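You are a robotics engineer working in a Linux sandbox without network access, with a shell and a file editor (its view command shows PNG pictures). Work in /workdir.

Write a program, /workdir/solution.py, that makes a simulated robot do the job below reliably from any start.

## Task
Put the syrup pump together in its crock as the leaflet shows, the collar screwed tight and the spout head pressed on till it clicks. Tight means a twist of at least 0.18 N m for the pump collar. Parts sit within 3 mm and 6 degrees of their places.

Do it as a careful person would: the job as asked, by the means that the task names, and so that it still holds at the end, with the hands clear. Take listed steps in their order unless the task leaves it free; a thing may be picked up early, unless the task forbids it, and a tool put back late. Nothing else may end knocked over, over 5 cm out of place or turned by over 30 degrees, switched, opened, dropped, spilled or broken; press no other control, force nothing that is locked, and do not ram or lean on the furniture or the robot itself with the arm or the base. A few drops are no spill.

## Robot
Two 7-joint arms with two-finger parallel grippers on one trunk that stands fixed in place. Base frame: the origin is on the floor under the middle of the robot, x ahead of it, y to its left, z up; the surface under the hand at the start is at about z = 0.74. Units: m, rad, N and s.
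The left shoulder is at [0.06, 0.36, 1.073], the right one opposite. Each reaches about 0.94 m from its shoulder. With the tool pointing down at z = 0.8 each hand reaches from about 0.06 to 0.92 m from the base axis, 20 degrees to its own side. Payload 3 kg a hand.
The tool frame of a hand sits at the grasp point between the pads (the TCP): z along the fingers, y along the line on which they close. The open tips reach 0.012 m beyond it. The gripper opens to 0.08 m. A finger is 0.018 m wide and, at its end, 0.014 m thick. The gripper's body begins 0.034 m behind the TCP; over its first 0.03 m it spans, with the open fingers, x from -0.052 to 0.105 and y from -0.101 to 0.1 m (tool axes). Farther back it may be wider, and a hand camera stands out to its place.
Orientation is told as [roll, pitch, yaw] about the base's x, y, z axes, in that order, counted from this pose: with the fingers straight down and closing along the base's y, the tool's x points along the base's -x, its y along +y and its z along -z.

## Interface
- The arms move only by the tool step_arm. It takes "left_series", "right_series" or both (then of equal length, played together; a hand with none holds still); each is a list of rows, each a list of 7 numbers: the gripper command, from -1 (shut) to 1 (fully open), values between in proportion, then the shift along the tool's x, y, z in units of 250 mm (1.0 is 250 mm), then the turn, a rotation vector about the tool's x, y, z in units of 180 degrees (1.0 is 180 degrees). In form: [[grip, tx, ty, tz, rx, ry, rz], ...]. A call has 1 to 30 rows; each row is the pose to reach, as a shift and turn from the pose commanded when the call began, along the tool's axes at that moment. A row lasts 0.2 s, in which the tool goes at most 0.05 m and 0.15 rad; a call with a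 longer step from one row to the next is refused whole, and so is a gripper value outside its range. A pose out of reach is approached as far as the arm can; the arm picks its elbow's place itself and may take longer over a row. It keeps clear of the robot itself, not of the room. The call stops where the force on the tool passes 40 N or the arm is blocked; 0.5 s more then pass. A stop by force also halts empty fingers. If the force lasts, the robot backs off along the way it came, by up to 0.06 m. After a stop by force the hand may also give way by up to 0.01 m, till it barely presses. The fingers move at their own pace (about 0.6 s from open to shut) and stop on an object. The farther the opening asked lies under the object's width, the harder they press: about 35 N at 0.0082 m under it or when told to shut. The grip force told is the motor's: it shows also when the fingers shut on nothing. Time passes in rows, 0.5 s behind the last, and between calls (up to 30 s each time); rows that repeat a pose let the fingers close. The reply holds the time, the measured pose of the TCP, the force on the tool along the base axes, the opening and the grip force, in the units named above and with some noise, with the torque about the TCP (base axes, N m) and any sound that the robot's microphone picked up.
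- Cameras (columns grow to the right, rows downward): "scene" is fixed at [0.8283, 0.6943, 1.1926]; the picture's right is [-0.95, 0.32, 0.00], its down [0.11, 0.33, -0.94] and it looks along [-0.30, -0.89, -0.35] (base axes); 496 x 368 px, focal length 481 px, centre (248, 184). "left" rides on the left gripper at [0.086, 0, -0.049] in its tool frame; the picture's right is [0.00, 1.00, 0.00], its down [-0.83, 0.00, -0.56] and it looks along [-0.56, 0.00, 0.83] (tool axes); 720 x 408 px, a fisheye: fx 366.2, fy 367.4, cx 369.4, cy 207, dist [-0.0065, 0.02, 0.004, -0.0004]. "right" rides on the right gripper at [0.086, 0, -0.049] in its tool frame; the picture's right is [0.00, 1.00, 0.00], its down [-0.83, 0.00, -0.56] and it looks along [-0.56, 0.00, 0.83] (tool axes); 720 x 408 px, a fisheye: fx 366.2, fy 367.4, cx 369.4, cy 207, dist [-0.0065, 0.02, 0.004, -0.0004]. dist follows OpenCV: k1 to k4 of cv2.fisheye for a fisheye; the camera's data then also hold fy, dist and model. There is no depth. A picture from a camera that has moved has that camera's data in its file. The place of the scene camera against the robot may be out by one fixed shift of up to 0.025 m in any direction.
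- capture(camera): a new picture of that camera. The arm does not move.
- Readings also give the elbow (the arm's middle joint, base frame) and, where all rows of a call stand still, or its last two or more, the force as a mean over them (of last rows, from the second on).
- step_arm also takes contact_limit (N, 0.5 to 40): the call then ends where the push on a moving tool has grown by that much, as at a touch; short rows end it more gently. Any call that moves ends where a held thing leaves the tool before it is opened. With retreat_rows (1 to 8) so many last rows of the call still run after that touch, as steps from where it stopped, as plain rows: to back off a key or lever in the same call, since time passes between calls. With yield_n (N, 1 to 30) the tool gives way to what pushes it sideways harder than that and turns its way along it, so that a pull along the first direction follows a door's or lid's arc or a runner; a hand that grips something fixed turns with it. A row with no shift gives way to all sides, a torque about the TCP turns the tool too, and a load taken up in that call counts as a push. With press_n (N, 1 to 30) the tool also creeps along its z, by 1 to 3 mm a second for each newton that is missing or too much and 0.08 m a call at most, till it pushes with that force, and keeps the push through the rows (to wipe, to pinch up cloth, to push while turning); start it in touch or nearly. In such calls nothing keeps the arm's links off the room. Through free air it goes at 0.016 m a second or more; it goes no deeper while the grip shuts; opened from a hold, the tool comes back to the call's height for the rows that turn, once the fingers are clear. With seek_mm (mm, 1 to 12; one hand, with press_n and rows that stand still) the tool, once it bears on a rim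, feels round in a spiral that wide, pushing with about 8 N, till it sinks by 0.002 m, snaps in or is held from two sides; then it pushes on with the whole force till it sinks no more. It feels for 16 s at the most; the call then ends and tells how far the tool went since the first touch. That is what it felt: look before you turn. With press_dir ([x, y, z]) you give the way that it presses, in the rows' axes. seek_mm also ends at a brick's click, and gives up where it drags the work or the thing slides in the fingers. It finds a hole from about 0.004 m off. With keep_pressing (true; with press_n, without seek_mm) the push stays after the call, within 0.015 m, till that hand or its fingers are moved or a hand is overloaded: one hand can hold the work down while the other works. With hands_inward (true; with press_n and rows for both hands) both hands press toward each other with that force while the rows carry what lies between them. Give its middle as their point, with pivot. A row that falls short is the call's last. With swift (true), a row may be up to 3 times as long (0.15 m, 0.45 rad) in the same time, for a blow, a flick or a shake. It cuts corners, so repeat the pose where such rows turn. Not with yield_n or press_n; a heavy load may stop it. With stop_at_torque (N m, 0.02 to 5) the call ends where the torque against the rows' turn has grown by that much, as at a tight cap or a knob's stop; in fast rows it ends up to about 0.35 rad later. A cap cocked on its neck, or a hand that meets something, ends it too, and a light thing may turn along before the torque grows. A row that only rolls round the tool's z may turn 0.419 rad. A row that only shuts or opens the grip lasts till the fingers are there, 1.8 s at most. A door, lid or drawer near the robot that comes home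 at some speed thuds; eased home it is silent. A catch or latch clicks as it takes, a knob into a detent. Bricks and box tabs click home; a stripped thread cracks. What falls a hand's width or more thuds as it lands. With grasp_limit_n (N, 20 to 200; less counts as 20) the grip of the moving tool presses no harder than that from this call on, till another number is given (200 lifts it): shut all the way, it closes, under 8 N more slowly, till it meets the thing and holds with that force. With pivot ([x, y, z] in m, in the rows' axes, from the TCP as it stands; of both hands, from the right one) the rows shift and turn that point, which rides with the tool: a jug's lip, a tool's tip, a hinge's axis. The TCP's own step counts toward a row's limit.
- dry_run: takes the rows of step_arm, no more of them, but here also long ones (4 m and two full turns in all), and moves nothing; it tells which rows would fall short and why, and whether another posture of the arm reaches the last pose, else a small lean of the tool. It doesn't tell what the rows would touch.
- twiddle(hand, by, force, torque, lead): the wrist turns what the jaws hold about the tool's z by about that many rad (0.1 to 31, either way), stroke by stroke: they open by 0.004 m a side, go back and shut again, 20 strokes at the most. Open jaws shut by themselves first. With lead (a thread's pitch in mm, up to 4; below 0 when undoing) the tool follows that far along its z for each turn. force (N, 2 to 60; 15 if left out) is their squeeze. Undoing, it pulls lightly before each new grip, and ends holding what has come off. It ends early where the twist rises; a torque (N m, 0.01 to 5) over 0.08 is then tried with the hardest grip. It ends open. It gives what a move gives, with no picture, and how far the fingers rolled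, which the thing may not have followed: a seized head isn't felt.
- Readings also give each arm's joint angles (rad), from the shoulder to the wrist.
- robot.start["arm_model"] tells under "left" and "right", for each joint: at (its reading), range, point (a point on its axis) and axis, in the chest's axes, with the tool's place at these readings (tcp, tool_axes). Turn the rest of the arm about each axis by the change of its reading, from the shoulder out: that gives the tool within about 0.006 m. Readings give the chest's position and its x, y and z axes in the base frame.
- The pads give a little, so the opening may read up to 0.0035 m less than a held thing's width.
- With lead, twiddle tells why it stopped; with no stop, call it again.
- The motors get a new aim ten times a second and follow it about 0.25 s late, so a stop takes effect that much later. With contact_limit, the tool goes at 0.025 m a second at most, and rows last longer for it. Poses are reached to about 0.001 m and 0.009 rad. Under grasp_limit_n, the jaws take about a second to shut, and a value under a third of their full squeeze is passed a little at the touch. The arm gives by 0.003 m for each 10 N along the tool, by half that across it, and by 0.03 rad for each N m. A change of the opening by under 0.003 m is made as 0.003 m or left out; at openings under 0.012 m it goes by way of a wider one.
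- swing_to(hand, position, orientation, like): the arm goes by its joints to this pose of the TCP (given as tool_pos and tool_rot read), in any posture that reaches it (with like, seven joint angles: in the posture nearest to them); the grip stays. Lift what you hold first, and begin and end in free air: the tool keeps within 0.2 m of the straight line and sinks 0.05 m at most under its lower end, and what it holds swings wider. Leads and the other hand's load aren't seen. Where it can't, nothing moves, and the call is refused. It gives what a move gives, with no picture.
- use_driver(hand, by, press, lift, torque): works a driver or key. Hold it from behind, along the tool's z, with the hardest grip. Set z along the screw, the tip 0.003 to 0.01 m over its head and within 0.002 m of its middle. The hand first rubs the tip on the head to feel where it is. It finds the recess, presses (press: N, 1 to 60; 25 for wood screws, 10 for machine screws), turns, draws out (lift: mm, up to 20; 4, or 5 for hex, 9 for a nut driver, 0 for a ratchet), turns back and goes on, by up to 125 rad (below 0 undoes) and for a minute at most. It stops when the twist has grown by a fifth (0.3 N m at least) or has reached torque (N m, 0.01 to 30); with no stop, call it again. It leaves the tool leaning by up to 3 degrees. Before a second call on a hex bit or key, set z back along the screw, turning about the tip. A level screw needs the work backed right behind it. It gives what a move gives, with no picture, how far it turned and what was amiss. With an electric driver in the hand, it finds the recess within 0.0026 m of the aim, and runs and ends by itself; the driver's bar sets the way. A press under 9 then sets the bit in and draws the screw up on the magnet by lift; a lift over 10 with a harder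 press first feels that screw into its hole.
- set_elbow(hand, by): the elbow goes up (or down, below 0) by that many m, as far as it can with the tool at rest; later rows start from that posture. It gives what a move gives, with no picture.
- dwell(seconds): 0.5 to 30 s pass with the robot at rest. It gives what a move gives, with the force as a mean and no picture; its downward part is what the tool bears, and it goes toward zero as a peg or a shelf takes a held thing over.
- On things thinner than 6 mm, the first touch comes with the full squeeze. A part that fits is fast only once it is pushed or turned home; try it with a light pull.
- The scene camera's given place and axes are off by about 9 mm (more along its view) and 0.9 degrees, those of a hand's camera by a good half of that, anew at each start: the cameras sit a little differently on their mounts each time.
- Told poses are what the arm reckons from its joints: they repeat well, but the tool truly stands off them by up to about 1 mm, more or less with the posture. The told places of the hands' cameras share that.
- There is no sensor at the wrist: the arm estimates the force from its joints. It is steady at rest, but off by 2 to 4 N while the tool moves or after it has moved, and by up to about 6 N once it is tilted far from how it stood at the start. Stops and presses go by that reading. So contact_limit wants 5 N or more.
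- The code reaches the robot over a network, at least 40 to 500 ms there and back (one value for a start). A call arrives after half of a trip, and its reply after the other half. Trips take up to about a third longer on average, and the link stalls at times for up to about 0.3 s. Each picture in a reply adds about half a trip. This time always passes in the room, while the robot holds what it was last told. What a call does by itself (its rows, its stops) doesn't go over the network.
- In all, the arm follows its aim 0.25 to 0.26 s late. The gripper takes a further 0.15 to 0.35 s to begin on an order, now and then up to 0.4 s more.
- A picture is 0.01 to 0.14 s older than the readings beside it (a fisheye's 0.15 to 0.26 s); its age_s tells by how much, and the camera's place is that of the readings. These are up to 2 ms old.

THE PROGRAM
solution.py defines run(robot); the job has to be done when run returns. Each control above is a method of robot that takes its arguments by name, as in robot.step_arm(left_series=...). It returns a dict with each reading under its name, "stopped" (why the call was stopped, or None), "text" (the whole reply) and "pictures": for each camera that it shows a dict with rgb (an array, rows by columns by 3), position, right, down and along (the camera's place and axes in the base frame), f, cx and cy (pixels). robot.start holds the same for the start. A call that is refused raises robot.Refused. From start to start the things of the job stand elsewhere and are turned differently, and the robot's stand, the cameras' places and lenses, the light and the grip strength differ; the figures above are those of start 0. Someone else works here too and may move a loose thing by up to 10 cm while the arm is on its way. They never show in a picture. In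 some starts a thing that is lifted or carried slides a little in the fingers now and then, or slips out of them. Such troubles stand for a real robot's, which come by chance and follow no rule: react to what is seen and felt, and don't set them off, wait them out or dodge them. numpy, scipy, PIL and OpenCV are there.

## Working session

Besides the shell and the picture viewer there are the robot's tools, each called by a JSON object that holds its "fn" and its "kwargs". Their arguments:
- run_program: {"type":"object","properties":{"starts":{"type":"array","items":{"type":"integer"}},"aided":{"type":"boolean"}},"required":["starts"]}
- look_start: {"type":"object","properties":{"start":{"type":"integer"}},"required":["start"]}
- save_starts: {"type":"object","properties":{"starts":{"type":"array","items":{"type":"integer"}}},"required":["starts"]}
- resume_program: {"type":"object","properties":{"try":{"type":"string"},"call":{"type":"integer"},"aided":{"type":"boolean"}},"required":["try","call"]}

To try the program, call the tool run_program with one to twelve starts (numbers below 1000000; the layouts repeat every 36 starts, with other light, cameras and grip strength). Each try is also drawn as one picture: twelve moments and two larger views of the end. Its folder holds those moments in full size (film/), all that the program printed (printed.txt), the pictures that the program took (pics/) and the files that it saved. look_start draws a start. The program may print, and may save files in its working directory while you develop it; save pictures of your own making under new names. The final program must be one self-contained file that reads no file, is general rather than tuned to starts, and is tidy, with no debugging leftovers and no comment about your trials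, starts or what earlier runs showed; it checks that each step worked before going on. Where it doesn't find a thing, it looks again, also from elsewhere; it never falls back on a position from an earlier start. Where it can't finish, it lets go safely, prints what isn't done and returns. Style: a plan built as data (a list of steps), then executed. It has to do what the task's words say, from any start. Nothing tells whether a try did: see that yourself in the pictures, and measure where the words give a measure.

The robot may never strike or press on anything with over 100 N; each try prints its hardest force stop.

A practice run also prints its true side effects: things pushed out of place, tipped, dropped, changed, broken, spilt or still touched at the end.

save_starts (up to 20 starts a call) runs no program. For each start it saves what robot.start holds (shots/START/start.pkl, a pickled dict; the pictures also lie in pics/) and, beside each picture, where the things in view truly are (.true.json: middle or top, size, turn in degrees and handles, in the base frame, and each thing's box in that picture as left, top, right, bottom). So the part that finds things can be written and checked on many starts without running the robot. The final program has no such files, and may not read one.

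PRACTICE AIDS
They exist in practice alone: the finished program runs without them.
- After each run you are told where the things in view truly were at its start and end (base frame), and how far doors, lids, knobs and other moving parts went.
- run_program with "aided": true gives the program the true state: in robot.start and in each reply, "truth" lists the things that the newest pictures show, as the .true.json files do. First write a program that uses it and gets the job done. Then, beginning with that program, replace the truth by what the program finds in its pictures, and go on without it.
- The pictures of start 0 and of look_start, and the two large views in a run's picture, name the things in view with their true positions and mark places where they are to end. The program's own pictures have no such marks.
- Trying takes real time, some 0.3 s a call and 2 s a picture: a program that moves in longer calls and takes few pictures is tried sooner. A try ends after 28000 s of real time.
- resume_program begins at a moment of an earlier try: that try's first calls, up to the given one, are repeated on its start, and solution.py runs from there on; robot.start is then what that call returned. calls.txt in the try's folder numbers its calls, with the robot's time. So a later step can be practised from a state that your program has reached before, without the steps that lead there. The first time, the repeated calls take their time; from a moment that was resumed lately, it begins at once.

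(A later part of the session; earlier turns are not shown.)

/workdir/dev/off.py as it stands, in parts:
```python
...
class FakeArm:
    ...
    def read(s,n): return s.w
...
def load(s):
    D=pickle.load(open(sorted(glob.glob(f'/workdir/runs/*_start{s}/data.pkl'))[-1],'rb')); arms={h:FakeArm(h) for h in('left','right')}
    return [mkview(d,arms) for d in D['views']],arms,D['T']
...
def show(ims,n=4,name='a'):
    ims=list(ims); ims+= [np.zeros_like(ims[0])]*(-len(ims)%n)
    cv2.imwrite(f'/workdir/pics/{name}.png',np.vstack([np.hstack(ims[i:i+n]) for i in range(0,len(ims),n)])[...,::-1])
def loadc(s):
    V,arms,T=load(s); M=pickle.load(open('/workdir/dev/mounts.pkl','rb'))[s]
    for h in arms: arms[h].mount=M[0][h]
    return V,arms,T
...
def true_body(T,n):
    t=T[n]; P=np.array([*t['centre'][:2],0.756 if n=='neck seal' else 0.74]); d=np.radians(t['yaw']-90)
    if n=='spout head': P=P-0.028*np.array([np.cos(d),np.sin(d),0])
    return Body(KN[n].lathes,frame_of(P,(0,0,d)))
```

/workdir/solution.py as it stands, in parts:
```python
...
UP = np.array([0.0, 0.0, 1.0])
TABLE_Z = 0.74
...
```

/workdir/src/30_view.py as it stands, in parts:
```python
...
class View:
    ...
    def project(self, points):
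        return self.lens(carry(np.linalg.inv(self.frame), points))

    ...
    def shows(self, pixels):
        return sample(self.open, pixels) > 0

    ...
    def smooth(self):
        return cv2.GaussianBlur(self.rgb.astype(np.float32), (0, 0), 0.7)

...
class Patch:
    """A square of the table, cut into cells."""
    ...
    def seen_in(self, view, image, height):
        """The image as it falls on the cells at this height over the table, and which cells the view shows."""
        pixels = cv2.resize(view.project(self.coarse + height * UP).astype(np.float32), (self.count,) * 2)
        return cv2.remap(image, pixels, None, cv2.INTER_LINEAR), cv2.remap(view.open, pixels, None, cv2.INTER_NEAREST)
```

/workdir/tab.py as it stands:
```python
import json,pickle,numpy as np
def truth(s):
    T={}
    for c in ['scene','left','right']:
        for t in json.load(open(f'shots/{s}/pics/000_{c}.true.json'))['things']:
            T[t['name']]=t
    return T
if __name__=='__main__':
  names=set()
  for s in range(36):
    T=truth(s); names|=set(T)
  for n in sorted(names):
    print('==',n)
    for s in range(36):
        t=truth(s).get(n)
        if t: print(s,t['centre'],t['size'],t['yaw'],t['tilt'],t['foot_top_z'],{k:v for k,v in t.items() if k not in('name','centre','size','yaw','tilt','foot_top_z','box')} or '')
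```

View /workdir/start0/pics/000_scene.png

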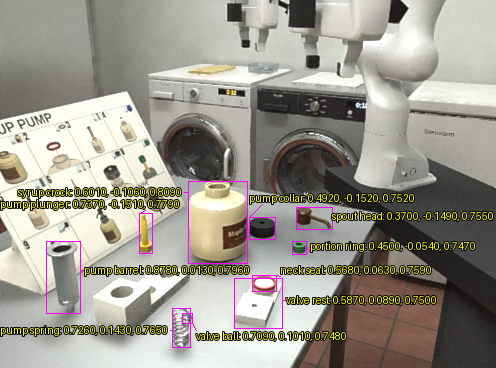

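```bash
cd /workdir && python3 - <<'P'
import pickle,numpy as np,collections
from tab import truth
S=pickle.load(open('shots/0/start.pkl','rb')); print(S.keys()); m=S['arm_model']; print({k:(type(v)) for k,v in m.items()}); print(m['left']); print(S['chest position'],S['chest axes'])
d=collections.defaultdict(set); n=collections.Counter()
for s in range(36):
    for k,t in truth(s).items(): d[k].add((tuple(t['size']),t['foot_top_z'][0])); n[k]+=1
for k in d: print(k,n[k],d[k])
P
cat > dev/t11.py <<'E'
exec(open('/workdir/dev/off.py').read())
def obstacles(views,patch,thr=0.2):
    images=[np.log(v.smooth.mean(2)+20) for v in views]; pts=[];sc=[]
    for h in np.arange(-0.008,0.30,0.004):
        G=np.zeros((2,patch.count,patch.count),'f4'); N=np.zeros(G.shape[1:],'f4')
        for v,im in zip(views,images):
            a,sh=patch.seen_in(v,im,h); sh=cv2.erode(sh,np.ones((3,3)))
            g=np.array([cv2.Sobel(a,cv2.CV_32F,k,1-k,scale=1/8) for k in(1,0)]); G+=g*(sh/np.sqrt((g*g).sum(0)+0.015**2)); N+=sh
        S=cv2.GaussianBlur((G*G).sum(0)/(N+2)**2,(0,0),0.8); m=S>0.1
        pts.append(patch.points[m]+h*UP); sc.append(S[m])
    pts=np.vstack(pts); sc=np.concatenate(sc); wins=np.zeros(len(sc)); seen=wins.copy()
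    for v in views:
        p=v.project(pts); ok=v.shows(p); c=p[ok].round().astype(int); best=np.zeros(v.open.shape,'f4'); np.maximum.at(best,(c[:,1],c[:,0]),sc[ok]); best=cv2.dilate(best,np.ones((3,3)))
        wins[ok]+=sc[ok]>=0.9*best[c[:,1],c[:,0]]; seen+=ok
    return pts,sc,wins,seen
if __name__=='__main__':
  for s in map(int,sys.argv[1:]):
    V,arms,T=loadc(s); V=V[:26]; crock=true_body(T,'syrup crock'); patch=Patch(crock.foot,0.48,0.0025); t=time.time()
    R=obstacles(V,patch); print(s,len(R[0]),time.time()-t); pickle.dump((R,T),open(f'/tmp/ob{s}.pkl','wb'))
E
cat > dev/t12.py <<'E'
exec(open('/workdir/dev/off.py').read())
def draw(P,T,k=750,half=0.5):
    c=np.array(T['syrup crock']['centre'][:2]); n=int(2*half*k); im=np.zeros((n,n,3),'u1'); px=lambda p:((c+half-p[...,:2])*k)[...,::-1].astype(int)
    for t in T.values():
        a=np.radians(t['yaw']); u=np.array([np.cos(a),np.sin(a)]); w=np.array([-u[1],u[0]]); sx,sy=np.array(t['size'][:2])/2
        cv2.polylines(im,[px(np.array([t['centre'][:2]+i*sx*u+j*sy*w for i,j in((1,1),(1,-1),(-1,-1),(-1,1))]))],True,(90,90,90))
    P=P[np.argsort(P[:,2])]; col=cv2.applyColorMap((np.sqrt(np.clip((P[:,2]-0.74)/0.28,0,1))*255).astype('u1')[:,None],cv2.COLORMAP_TURBO)[:,0,::-1]
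    for p,cl in zip(px(P),col): im[max(p[1],0):p[1]+2,max(p[0],0):p[0]+2]=cl
    return im
if __name__=='__main__':
    ims=[]
    for s in map(int,sys.argv[1:]):
        (P,sc,w,n),T=pickle.load(open(f'/tmp/ob{s}.pkl','rb')); m=(w>=0.6*n)&(w>=4)&(sc>0.2)&(P[:,2]>0.743); print(m.sum()); ims.append(draw(P[m],T))
    show(ims,2)
E
python3 dev/t11.py 24 5 & python3 dev/t11.py 22 7; wait; python3 dev/t12.py 24 5 22 7
```

```text
dict_keys(['stopped', 'text', 'clock', 'left_tool_pos', 'left_tool_rot', 'left_wrist_force', 'left_moment', 'left_opening', 'left_gripper_force', 'left_joint angles', 'left_elbow', 'right_tool_pos', 'right_tool_rot', 'right_wrist_force', 'right_moment', 'right_opening', 'right_gripper_force', 'right_joint angles', 'right_elbow', 'chest position', 'chest axes', 'pictures', 'arm_model'])
{'left': <class 'dict'>, 'right': <class 'dict'>}
{'at': [0.37402, -0.16162, 0.08849, 2.10993, 0.01518, 1.19084, 0.45728], 'range': [[-2.86234, 2.86234], [-1.72788, 1.72788], [-2.86234, 2.86234], [0.10472, 3.03687], [-2.86234, 2.86234], [-0.57596, 3.12414], [-3.64774, 2.07694]], 'point': [[0.06, 0.36, 0.0], [0.06, 0.36, 0.0], [0.0126, 0.3786, 0.3119], [0.0855, 0.3422, 0.3251], [0.4327, 0.1706, 0.26], [0.4327, 0.1706, 0.26], [0.5119, 0.1318, 0.1532]], 'axis': [[0.0, 0.0, -1.0], [0.3654, 0.9309, 0.0], [0.1499, -0.0588, -0.987], [0.4451, 0.8954, 0.0142], [-0.8345, 0.409, 0.3691], [0.4401, 0.8979, 0.0], [-0.0018, 0.0008, 1.0]], 'slides': [False, False, False, False, False, False, False], 'tcp': [0.5121, 0.1317, 0.0532], 'tool_axes': [[-1.0, -0.0015, -0.0018], [-0.0015, 1.0, -0.0008], [0.0018, -0.0008, -1.0]]}
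[-0.0001, 0.0, 1.073] [[1.0, 0.0, 0.0], [0.0, 1.0, 0.0], [0.0, 0.0, 1.0]]
neck seal 36 {((0.041, 0.041, 0.006), 0.756)}
pump barrel 36 {((0.045, 0.045, 0.112), 0.74)}
valve ball 36 {((0.016, 0.016, 0.016), 0.74)}
pump spring 36 {((0.024, 0.023, 0.05), 0.74)}
pump plunger 36 {((0.025, 0.025, 0.079), 0.74)}
portion ring 36 {((0.026, 0.026, 0.015), 0.74)}
pump collar 36 {((0.055, 0.055, 0.024), 0.74)}
spout head 36 {((0.036, 0.092, 0.031), 0.74)}
valve rest 36 {((0.12, 0.05, 0.021), 0.74)}
syrup crock 36 {((0.112, 0.112, 0.138), 0.74)}
syrup pump leaflet 31 {((0.42, 0.193, 0.265), 0.74)}
drying block 24 {((0.17, 0.06, 0.05), 0.74)}
orange granola card 10 {((0.053, 0.003, 0.052), 0.745)}
hopper seal 8 {((0.058, 0.058, 0.015), 0.74)}
teal muesli card 10 {((0.053, 0.003, 0.052), 0.745)}
hopper lid 3 {((0.091, 0.091, 0.029), 0.74)}
card holder 6 {((0.068, 0.072, 0.022), 0.74)}
wheel housing 1 {((0.058, 0.058, 0.061), 0.74)}
22 1539678 16.822854042053223
7 1485049 17.11502981185913
24 1401115 16.44658589363098
5 1553442 17.444597721099854
27282
28045
31488
26375
```

View /workdir/pics/a.png

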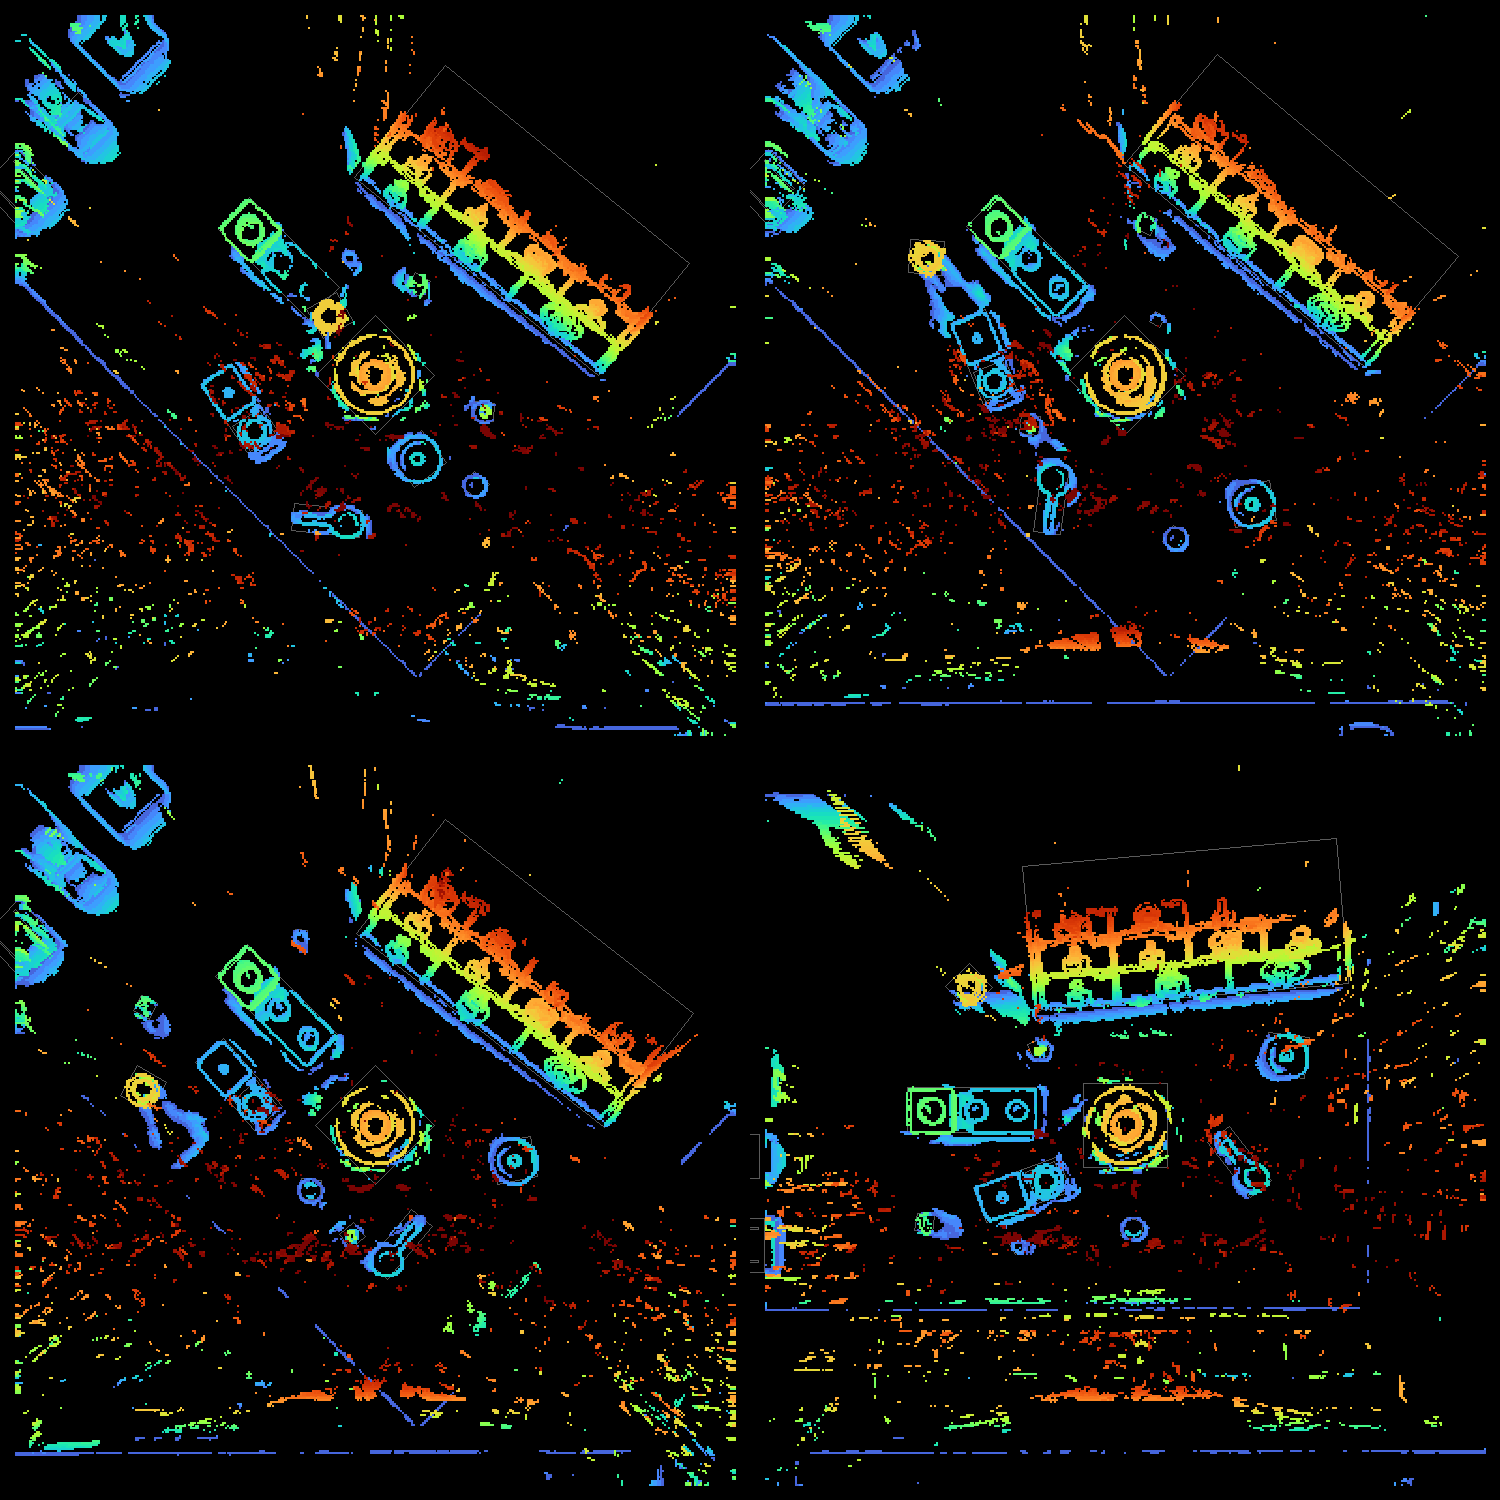

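```bash
cd /workdir && cat > dev/t13.py <<'E'
exec(open('/workdir/dev/t12.py').read().split("if __name__")[0])
from scipy.spatial import cKDTree
from scipy.sparse.csgraph import connected_components
from scipy.sparse import coo_matrix
def truthy(P,T):
    ok=np.zeros(len(P),bool)
    for t in T.values():
        L=Rotation.from_euler('z',-t['yaw'],degrees=True).apply(P-t['centre']); ok|=(np.abs(L)<np.array(t['size'])/2+0.008).all(1)
    return ok
A=[]
for s in (24,5,22,7):
    (P,sc,w,n),T=pickle.load(open(f'/tmp/ob{s}.pkl','rb')); c=np.array(T['syrup crock']['centre'])
    m=(w>=0.5*n)&(w>=3)&(P[:,2]>0.76)&(np.linalg.norm(P[:,:2]-c[:2],axis=1)<0.4)&(P[:,0]>0.3); A.append(np.column_stack([sc,w,n,truthy(P,T)])[m])
A=np.vstack(A)
print('rows: seen; cols: coherence  true/false')
co=np.sqrt(A[:,0])*(A[:,2]+2)/A[:,2]
for n0,n1 in((3,5),(5,7),(7,9),(9,12),(12,16),(16,27)):
    print(n0,*[f"{int((m:=(A[:,2]>=n0)&(A[:,2]<n1)&(co>=a)&(co<a+.1)) .dot(A[:,3]))}/{int(m.dot(1-A[:,3]))}".rjust(12) for a in np.arange(.3,1,.1)])
ims=[]
for s in (24,5,22,7):
    (P,sc,w,n),T=pickle.load(open(f'/tmp/ob{s}.pkl','rb')); m=(w>=0.6*n)&(w>=5)&(sc*(n+2)**2/(n+5)**2>0.2)&(P[:,2]>0.743); P=P[m]
    pr=cKDTree(P).query_pairs(0.009,output_type='ndarray'); k,lab=connected_components(coo_matrix((np.ones(len(pr)),pr.T),(len(P),)*2),directed=False)
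    P=P[np.bincount(lab)[lab]>40]; ims.append(draw(P,T))
show(ims,2)
E
python3 dev/t13.py
```

```text
rows: seen; cols: coherence  true/false
3          0/0        0/159      30/3289     191/7489    1043/5968    2478/1570    2420/1118
5          0/0      73/7078    280/17268     757/7339     1222/971      2995/52       2108/1
7        0/107      84/9412     265/9118     615/1719     1454/100      3062/10       1926/0
9        5/636     179/9888     541/4170     1293/420      2598/23       4528/0       3719/0
12       0/1404     100/7971     323/2167      621/284      1140/31       2607/2       2462/0
16     211/2806    1647/5287    2906/1627     3778/133     3189/199     3139/246       1972/0
```

View /workdir/pics/a.png

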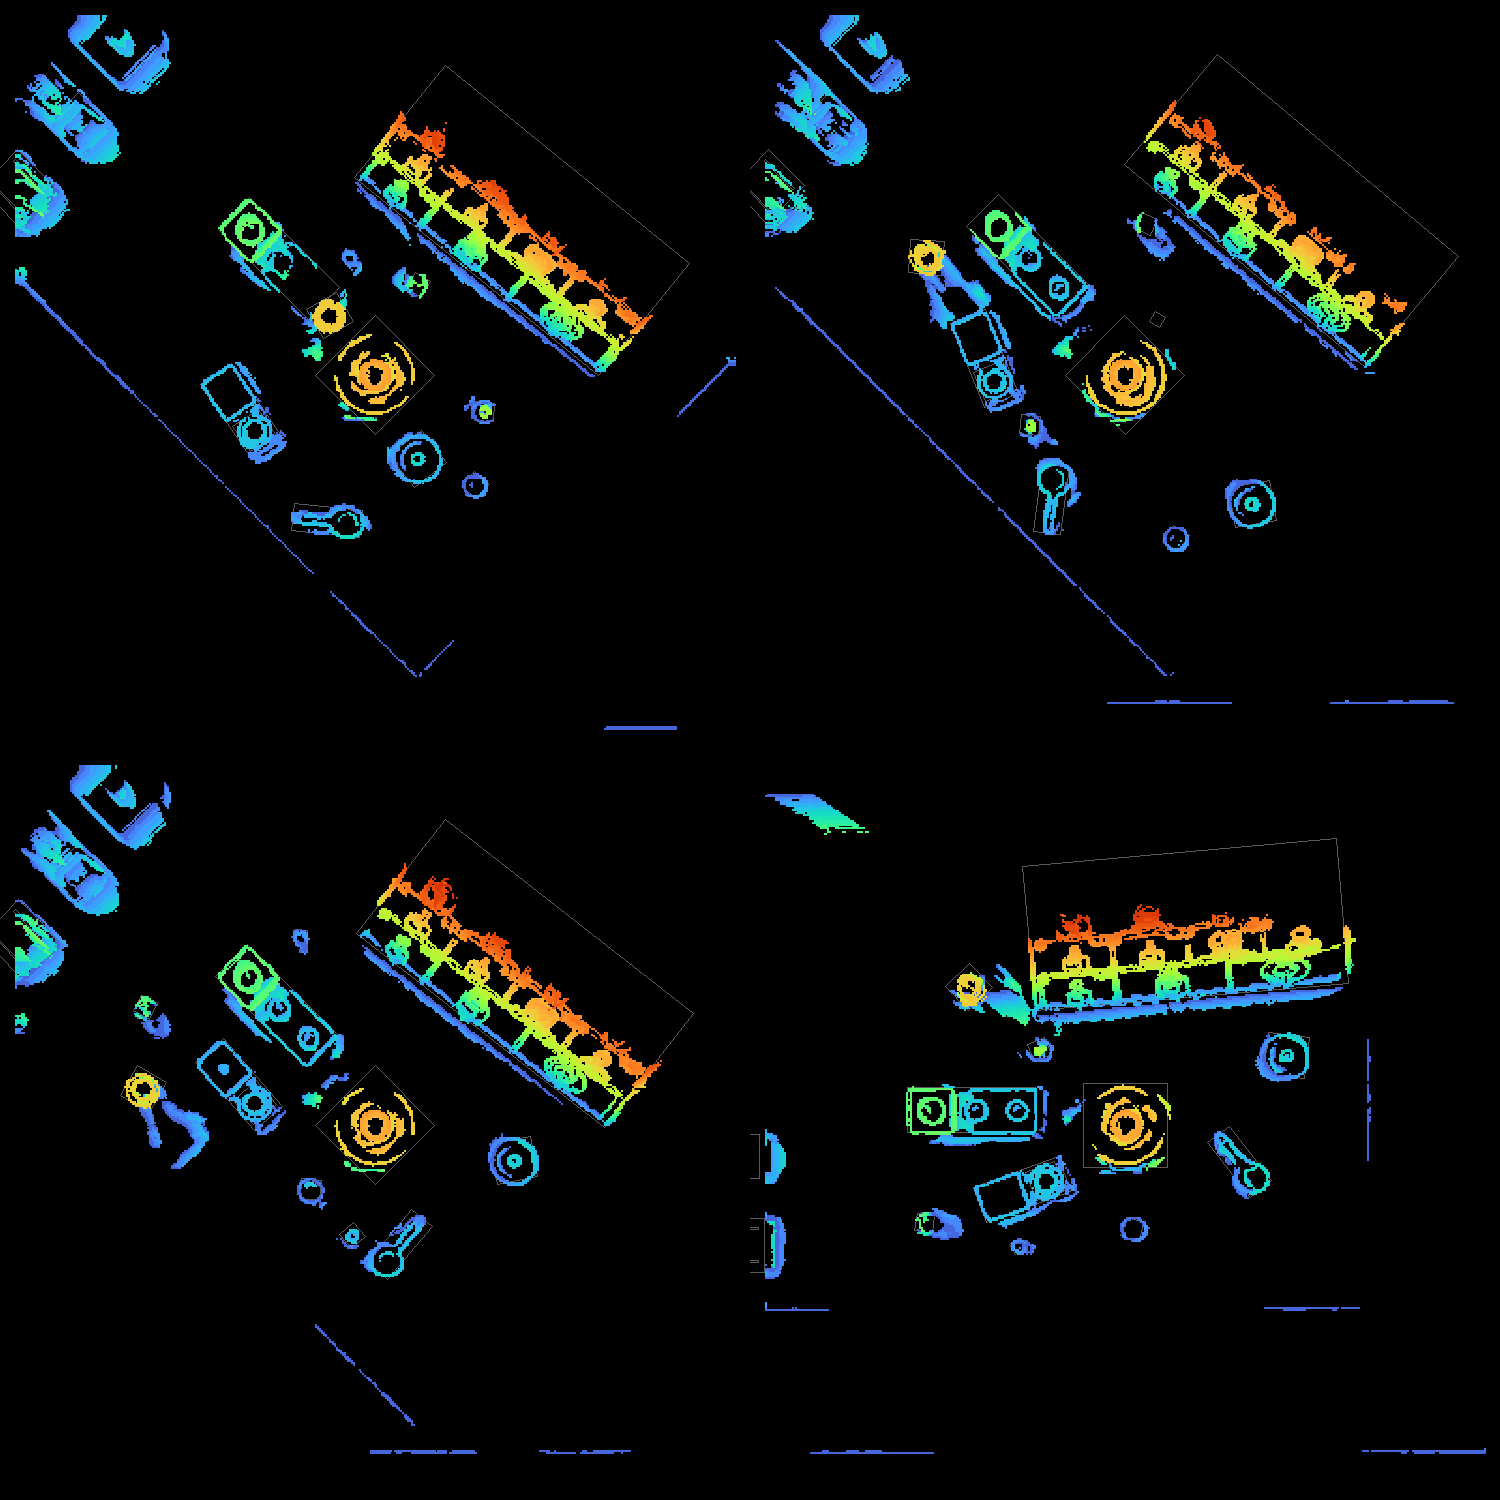

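```bash
cd /workdir && cat > dev/t11.py <<'E'
exec(open('/workdir/dev/t12.py').read().split("if __name__")[0])
from scipy.spatial import cKDTree
def obstacles(views, patch):
    images = [np.log(view.smooth.mean(2) + 20) for view in views]
    points, scores = [], []
    for height in np.arange(0, 0.28, 0.004):
        agreed, count = np.zeros((2, patch.count, patch.count), np.float32), 5
        for view, image in zip(views, images):
            level, shown = patch.seen_in(view, image, height)
            shown = cv2.erode(shown, None)
            slope = np.array([cv2.Sobel(level, cv2.CV_32F, k, 1 - k, scale=1 / 8) for k in (1, 0)])
            agreed += slope * (shown / np.sqrt((slope ** 2).sum(0) + 0.015 ** 2))
            count = count + shown
        score = cv2.GaussianBlur((agreed ** 2).sum(0) / count.astype(np.float32) ** 2, (0, 0), 0.8) * (1 if height else 1.15)
        points.append(patch.points[score > 0.16] + height * UP)
        scores.append(score[score > 0.16])
    points, scores = np.vstack(points), np.concatenate(scores)
    wins, seen = np.zeros((2, len(points)))
    for view in views:
        pixels = view.project(points)
        shown = view.shows(pixels)
        cells = tuple(pixels[shown].round().astype(int).T[::-1])
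        best = np.zeros(view.open.shape, np.float32)
        np.maximum.at(best, cells, scores[shown])
        wins[shown] += scores[shown] >= 0.93 * cv2.dilate(best, None)[cells]
        seen += shown
    return points,scores,wins,seen
if __name__=='__main__':
  for s in map(int,sys.argv[1:]):
    V,arms,T=loadc(s); V=V[:26]; crock=true_body(T,'syrup crock'); patch=Patch(crock.foot,0.48,0.0025); t=time.time()
    R=obstacles(V,patch); print(s,len(R[0]),time.time()-t); pickle.dump((R,T),open(f'/tmp/ob{s}.pkl','wb'))
E
cat > dev/t13.py <<'E'
exec(open('/workdir/dev/t12.py').read().split("if __name__")[0])
from scipy.spatial import cKDTree
ims=[]
for s in map(int,sys.argv[1:]):
    (P,sc,w,n),T=pickle.load(open(f'/tmp/ob{s}.pkl','rb')); m=(w>=0.55*n)&(w>=5)&(sc>0.18)&(P[:,2]>0.743); P=P[m]
    P=P[cKDTree(P).query_ball_point(P,0.012,return_length=True)>=10]; print(s,len(P)); ims.append(draw(P,T,k=600,half=0.42))
show(ims,3)
E
python3 dev/t11.py 24 5 2 6 8 12 13 18 & python3 dev/t11.py 22 7 32 34 21 29 11; wait; python3 dev/t13.py 24 5 22 7 2 6 8 13 32
```

```text
22 168201 5.613324403762817
7 128780 4.376812219619751
32 124513 4.085614919662476
34 132690 4.429653644561768
21 116191 3.708732843399048
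29 121481 4.146870374679565
11 126442 5.081922769546509
24 132644 5.3866565227508545
5 146206 3.936681032180786
2 141291 4.486017227172852
6 136243 5.011310815811157
8 137126 4.1496686935424805
12 130342 4.201766729354858
13 149170 4.984271764755249
18 123450 3.411322593688965
24 11132
5 9834
22 11667
7 10579
2 9896
6 10728
8 11136
13 10390
32 9556
```

View /workdir/pics/a.png

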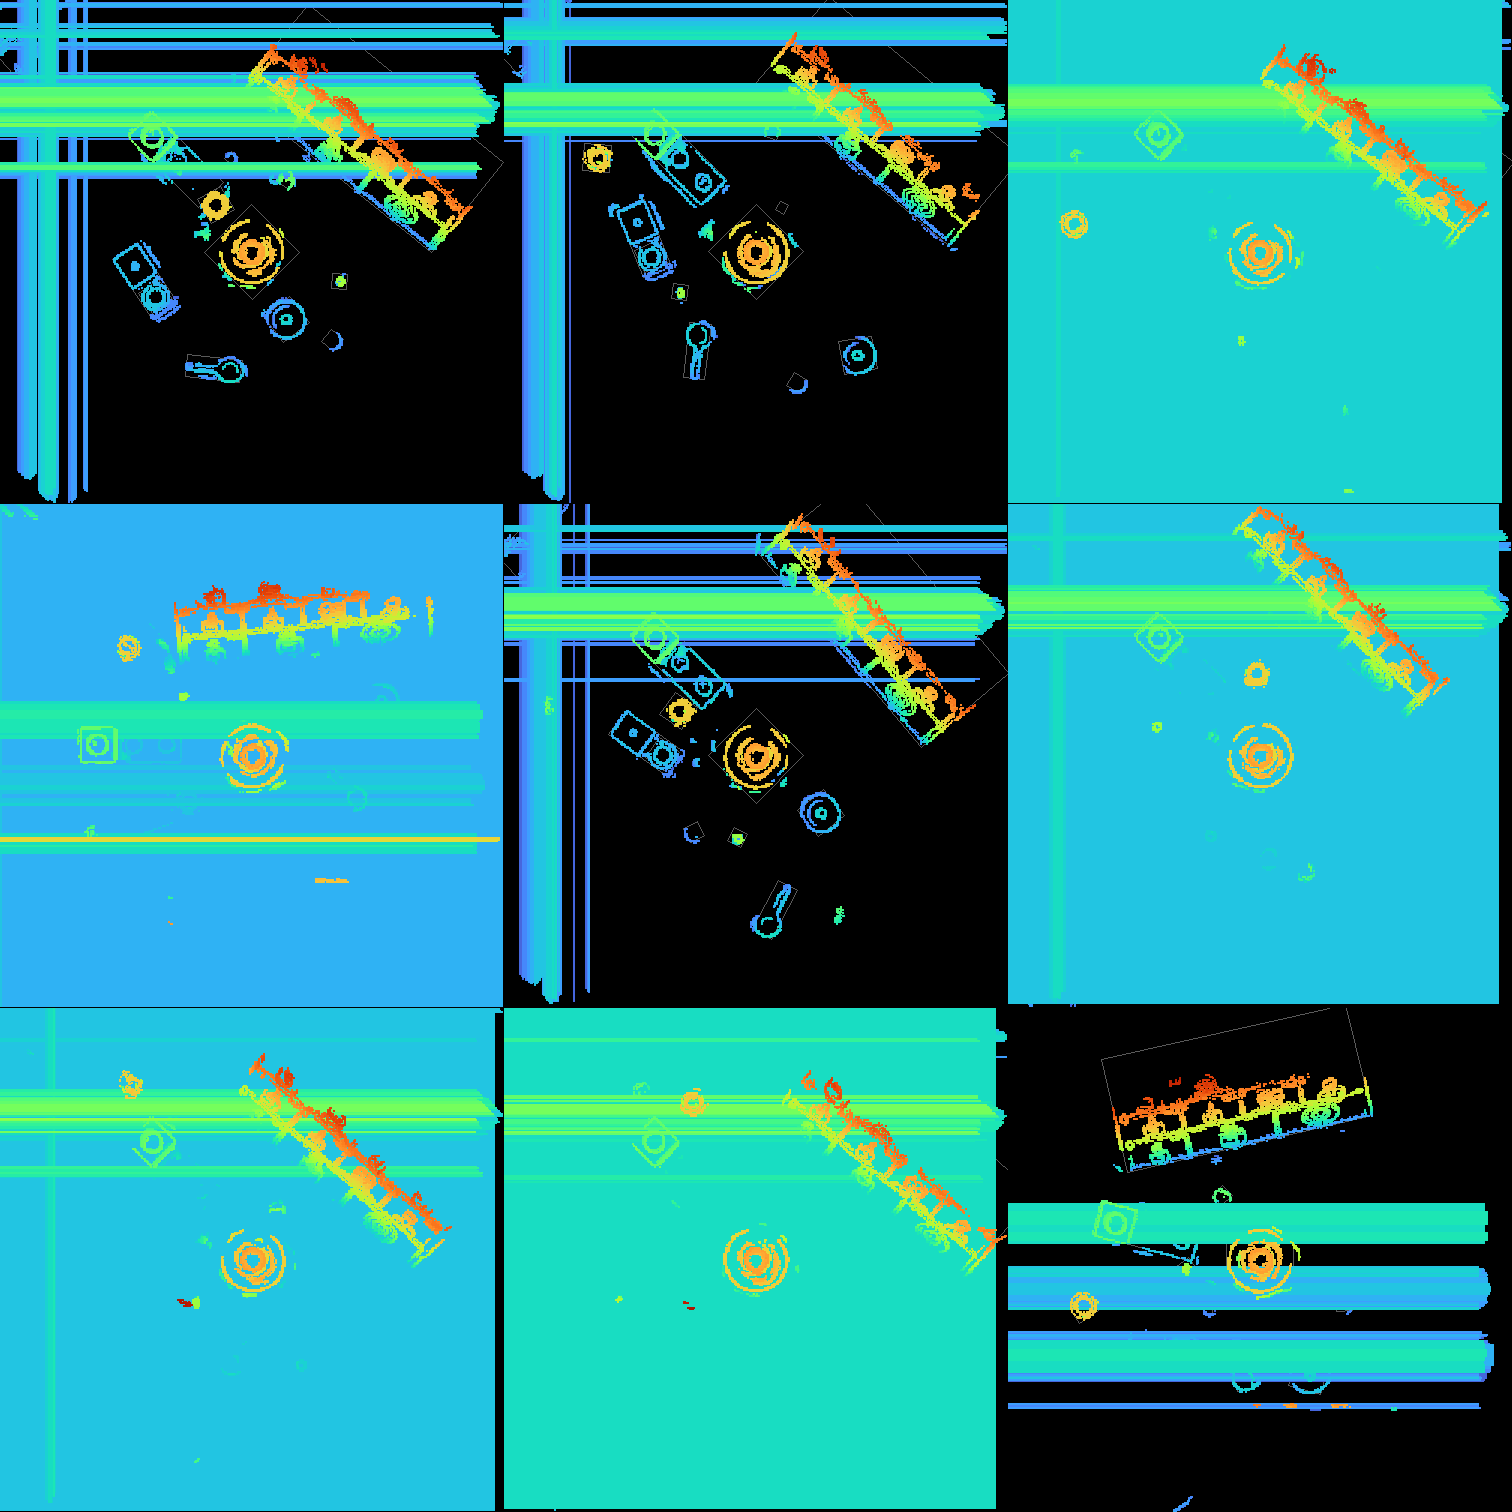

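```bash
cd /workdir && sed -i 's/for p,cl in zip(px(P),col): im\[max(p\[1\],0):p\[1\]+2,max(p\[0\],0):p\[0\]+2\]=cl/for p,cl in zip(px(P),col): im[max(p[1],0):max(p[1]+2,0),max(p[0],0):max(p[0]+2,0)]=cl/' dev/t12.py && cat > dev/t13.py <<'E'
exec(open('/workdir/dev/t12.py').read().split("if __name__")[0])
from scipy import ndimage
def grounded(points):
    cells = ((points - points.min(0)) / [0.012, 0.012, 0.02]).astype(int).T
    filled = np.zeros(cells.max(1) + 1)
    filled[tuple(cells)] = 1
    lumps = ndimage.label(filled, np.ones((3, 3, 3)))[0][tuple(cells)]
    return points[np.isin(lumps, lumps[points[:, 2] < TABLE_Z + 0.06]) & (np.bincount(lumps)[lumps] >= 25)]
ims=[]
for s in map(int,sys.argv[1:]):
    (P,sc,w,n),T=pickle.load(open(f'/tmp/ob{s}.pkl','rb')); m=(w>=0.55*n)&(w>=4)&(sc>0.17)&(P[:,2]>0.743); P=P[m]
    P=grounded(P); print(s,len(P)); ims.append(draw(P,T,k=480,half=0.42))
show(ims,4)
E
python3 dev/t13.py 24 5 22 7 2 6 8 13 32 12 18 34 21 29 11
```

```text
24 12228
5 10855
22 12710
7 11556
2 10886
6 11565
8 11984
13 11330
32 10192
12 12180
18 9157
34 10855
21 10124
29 9962
11 11249
```

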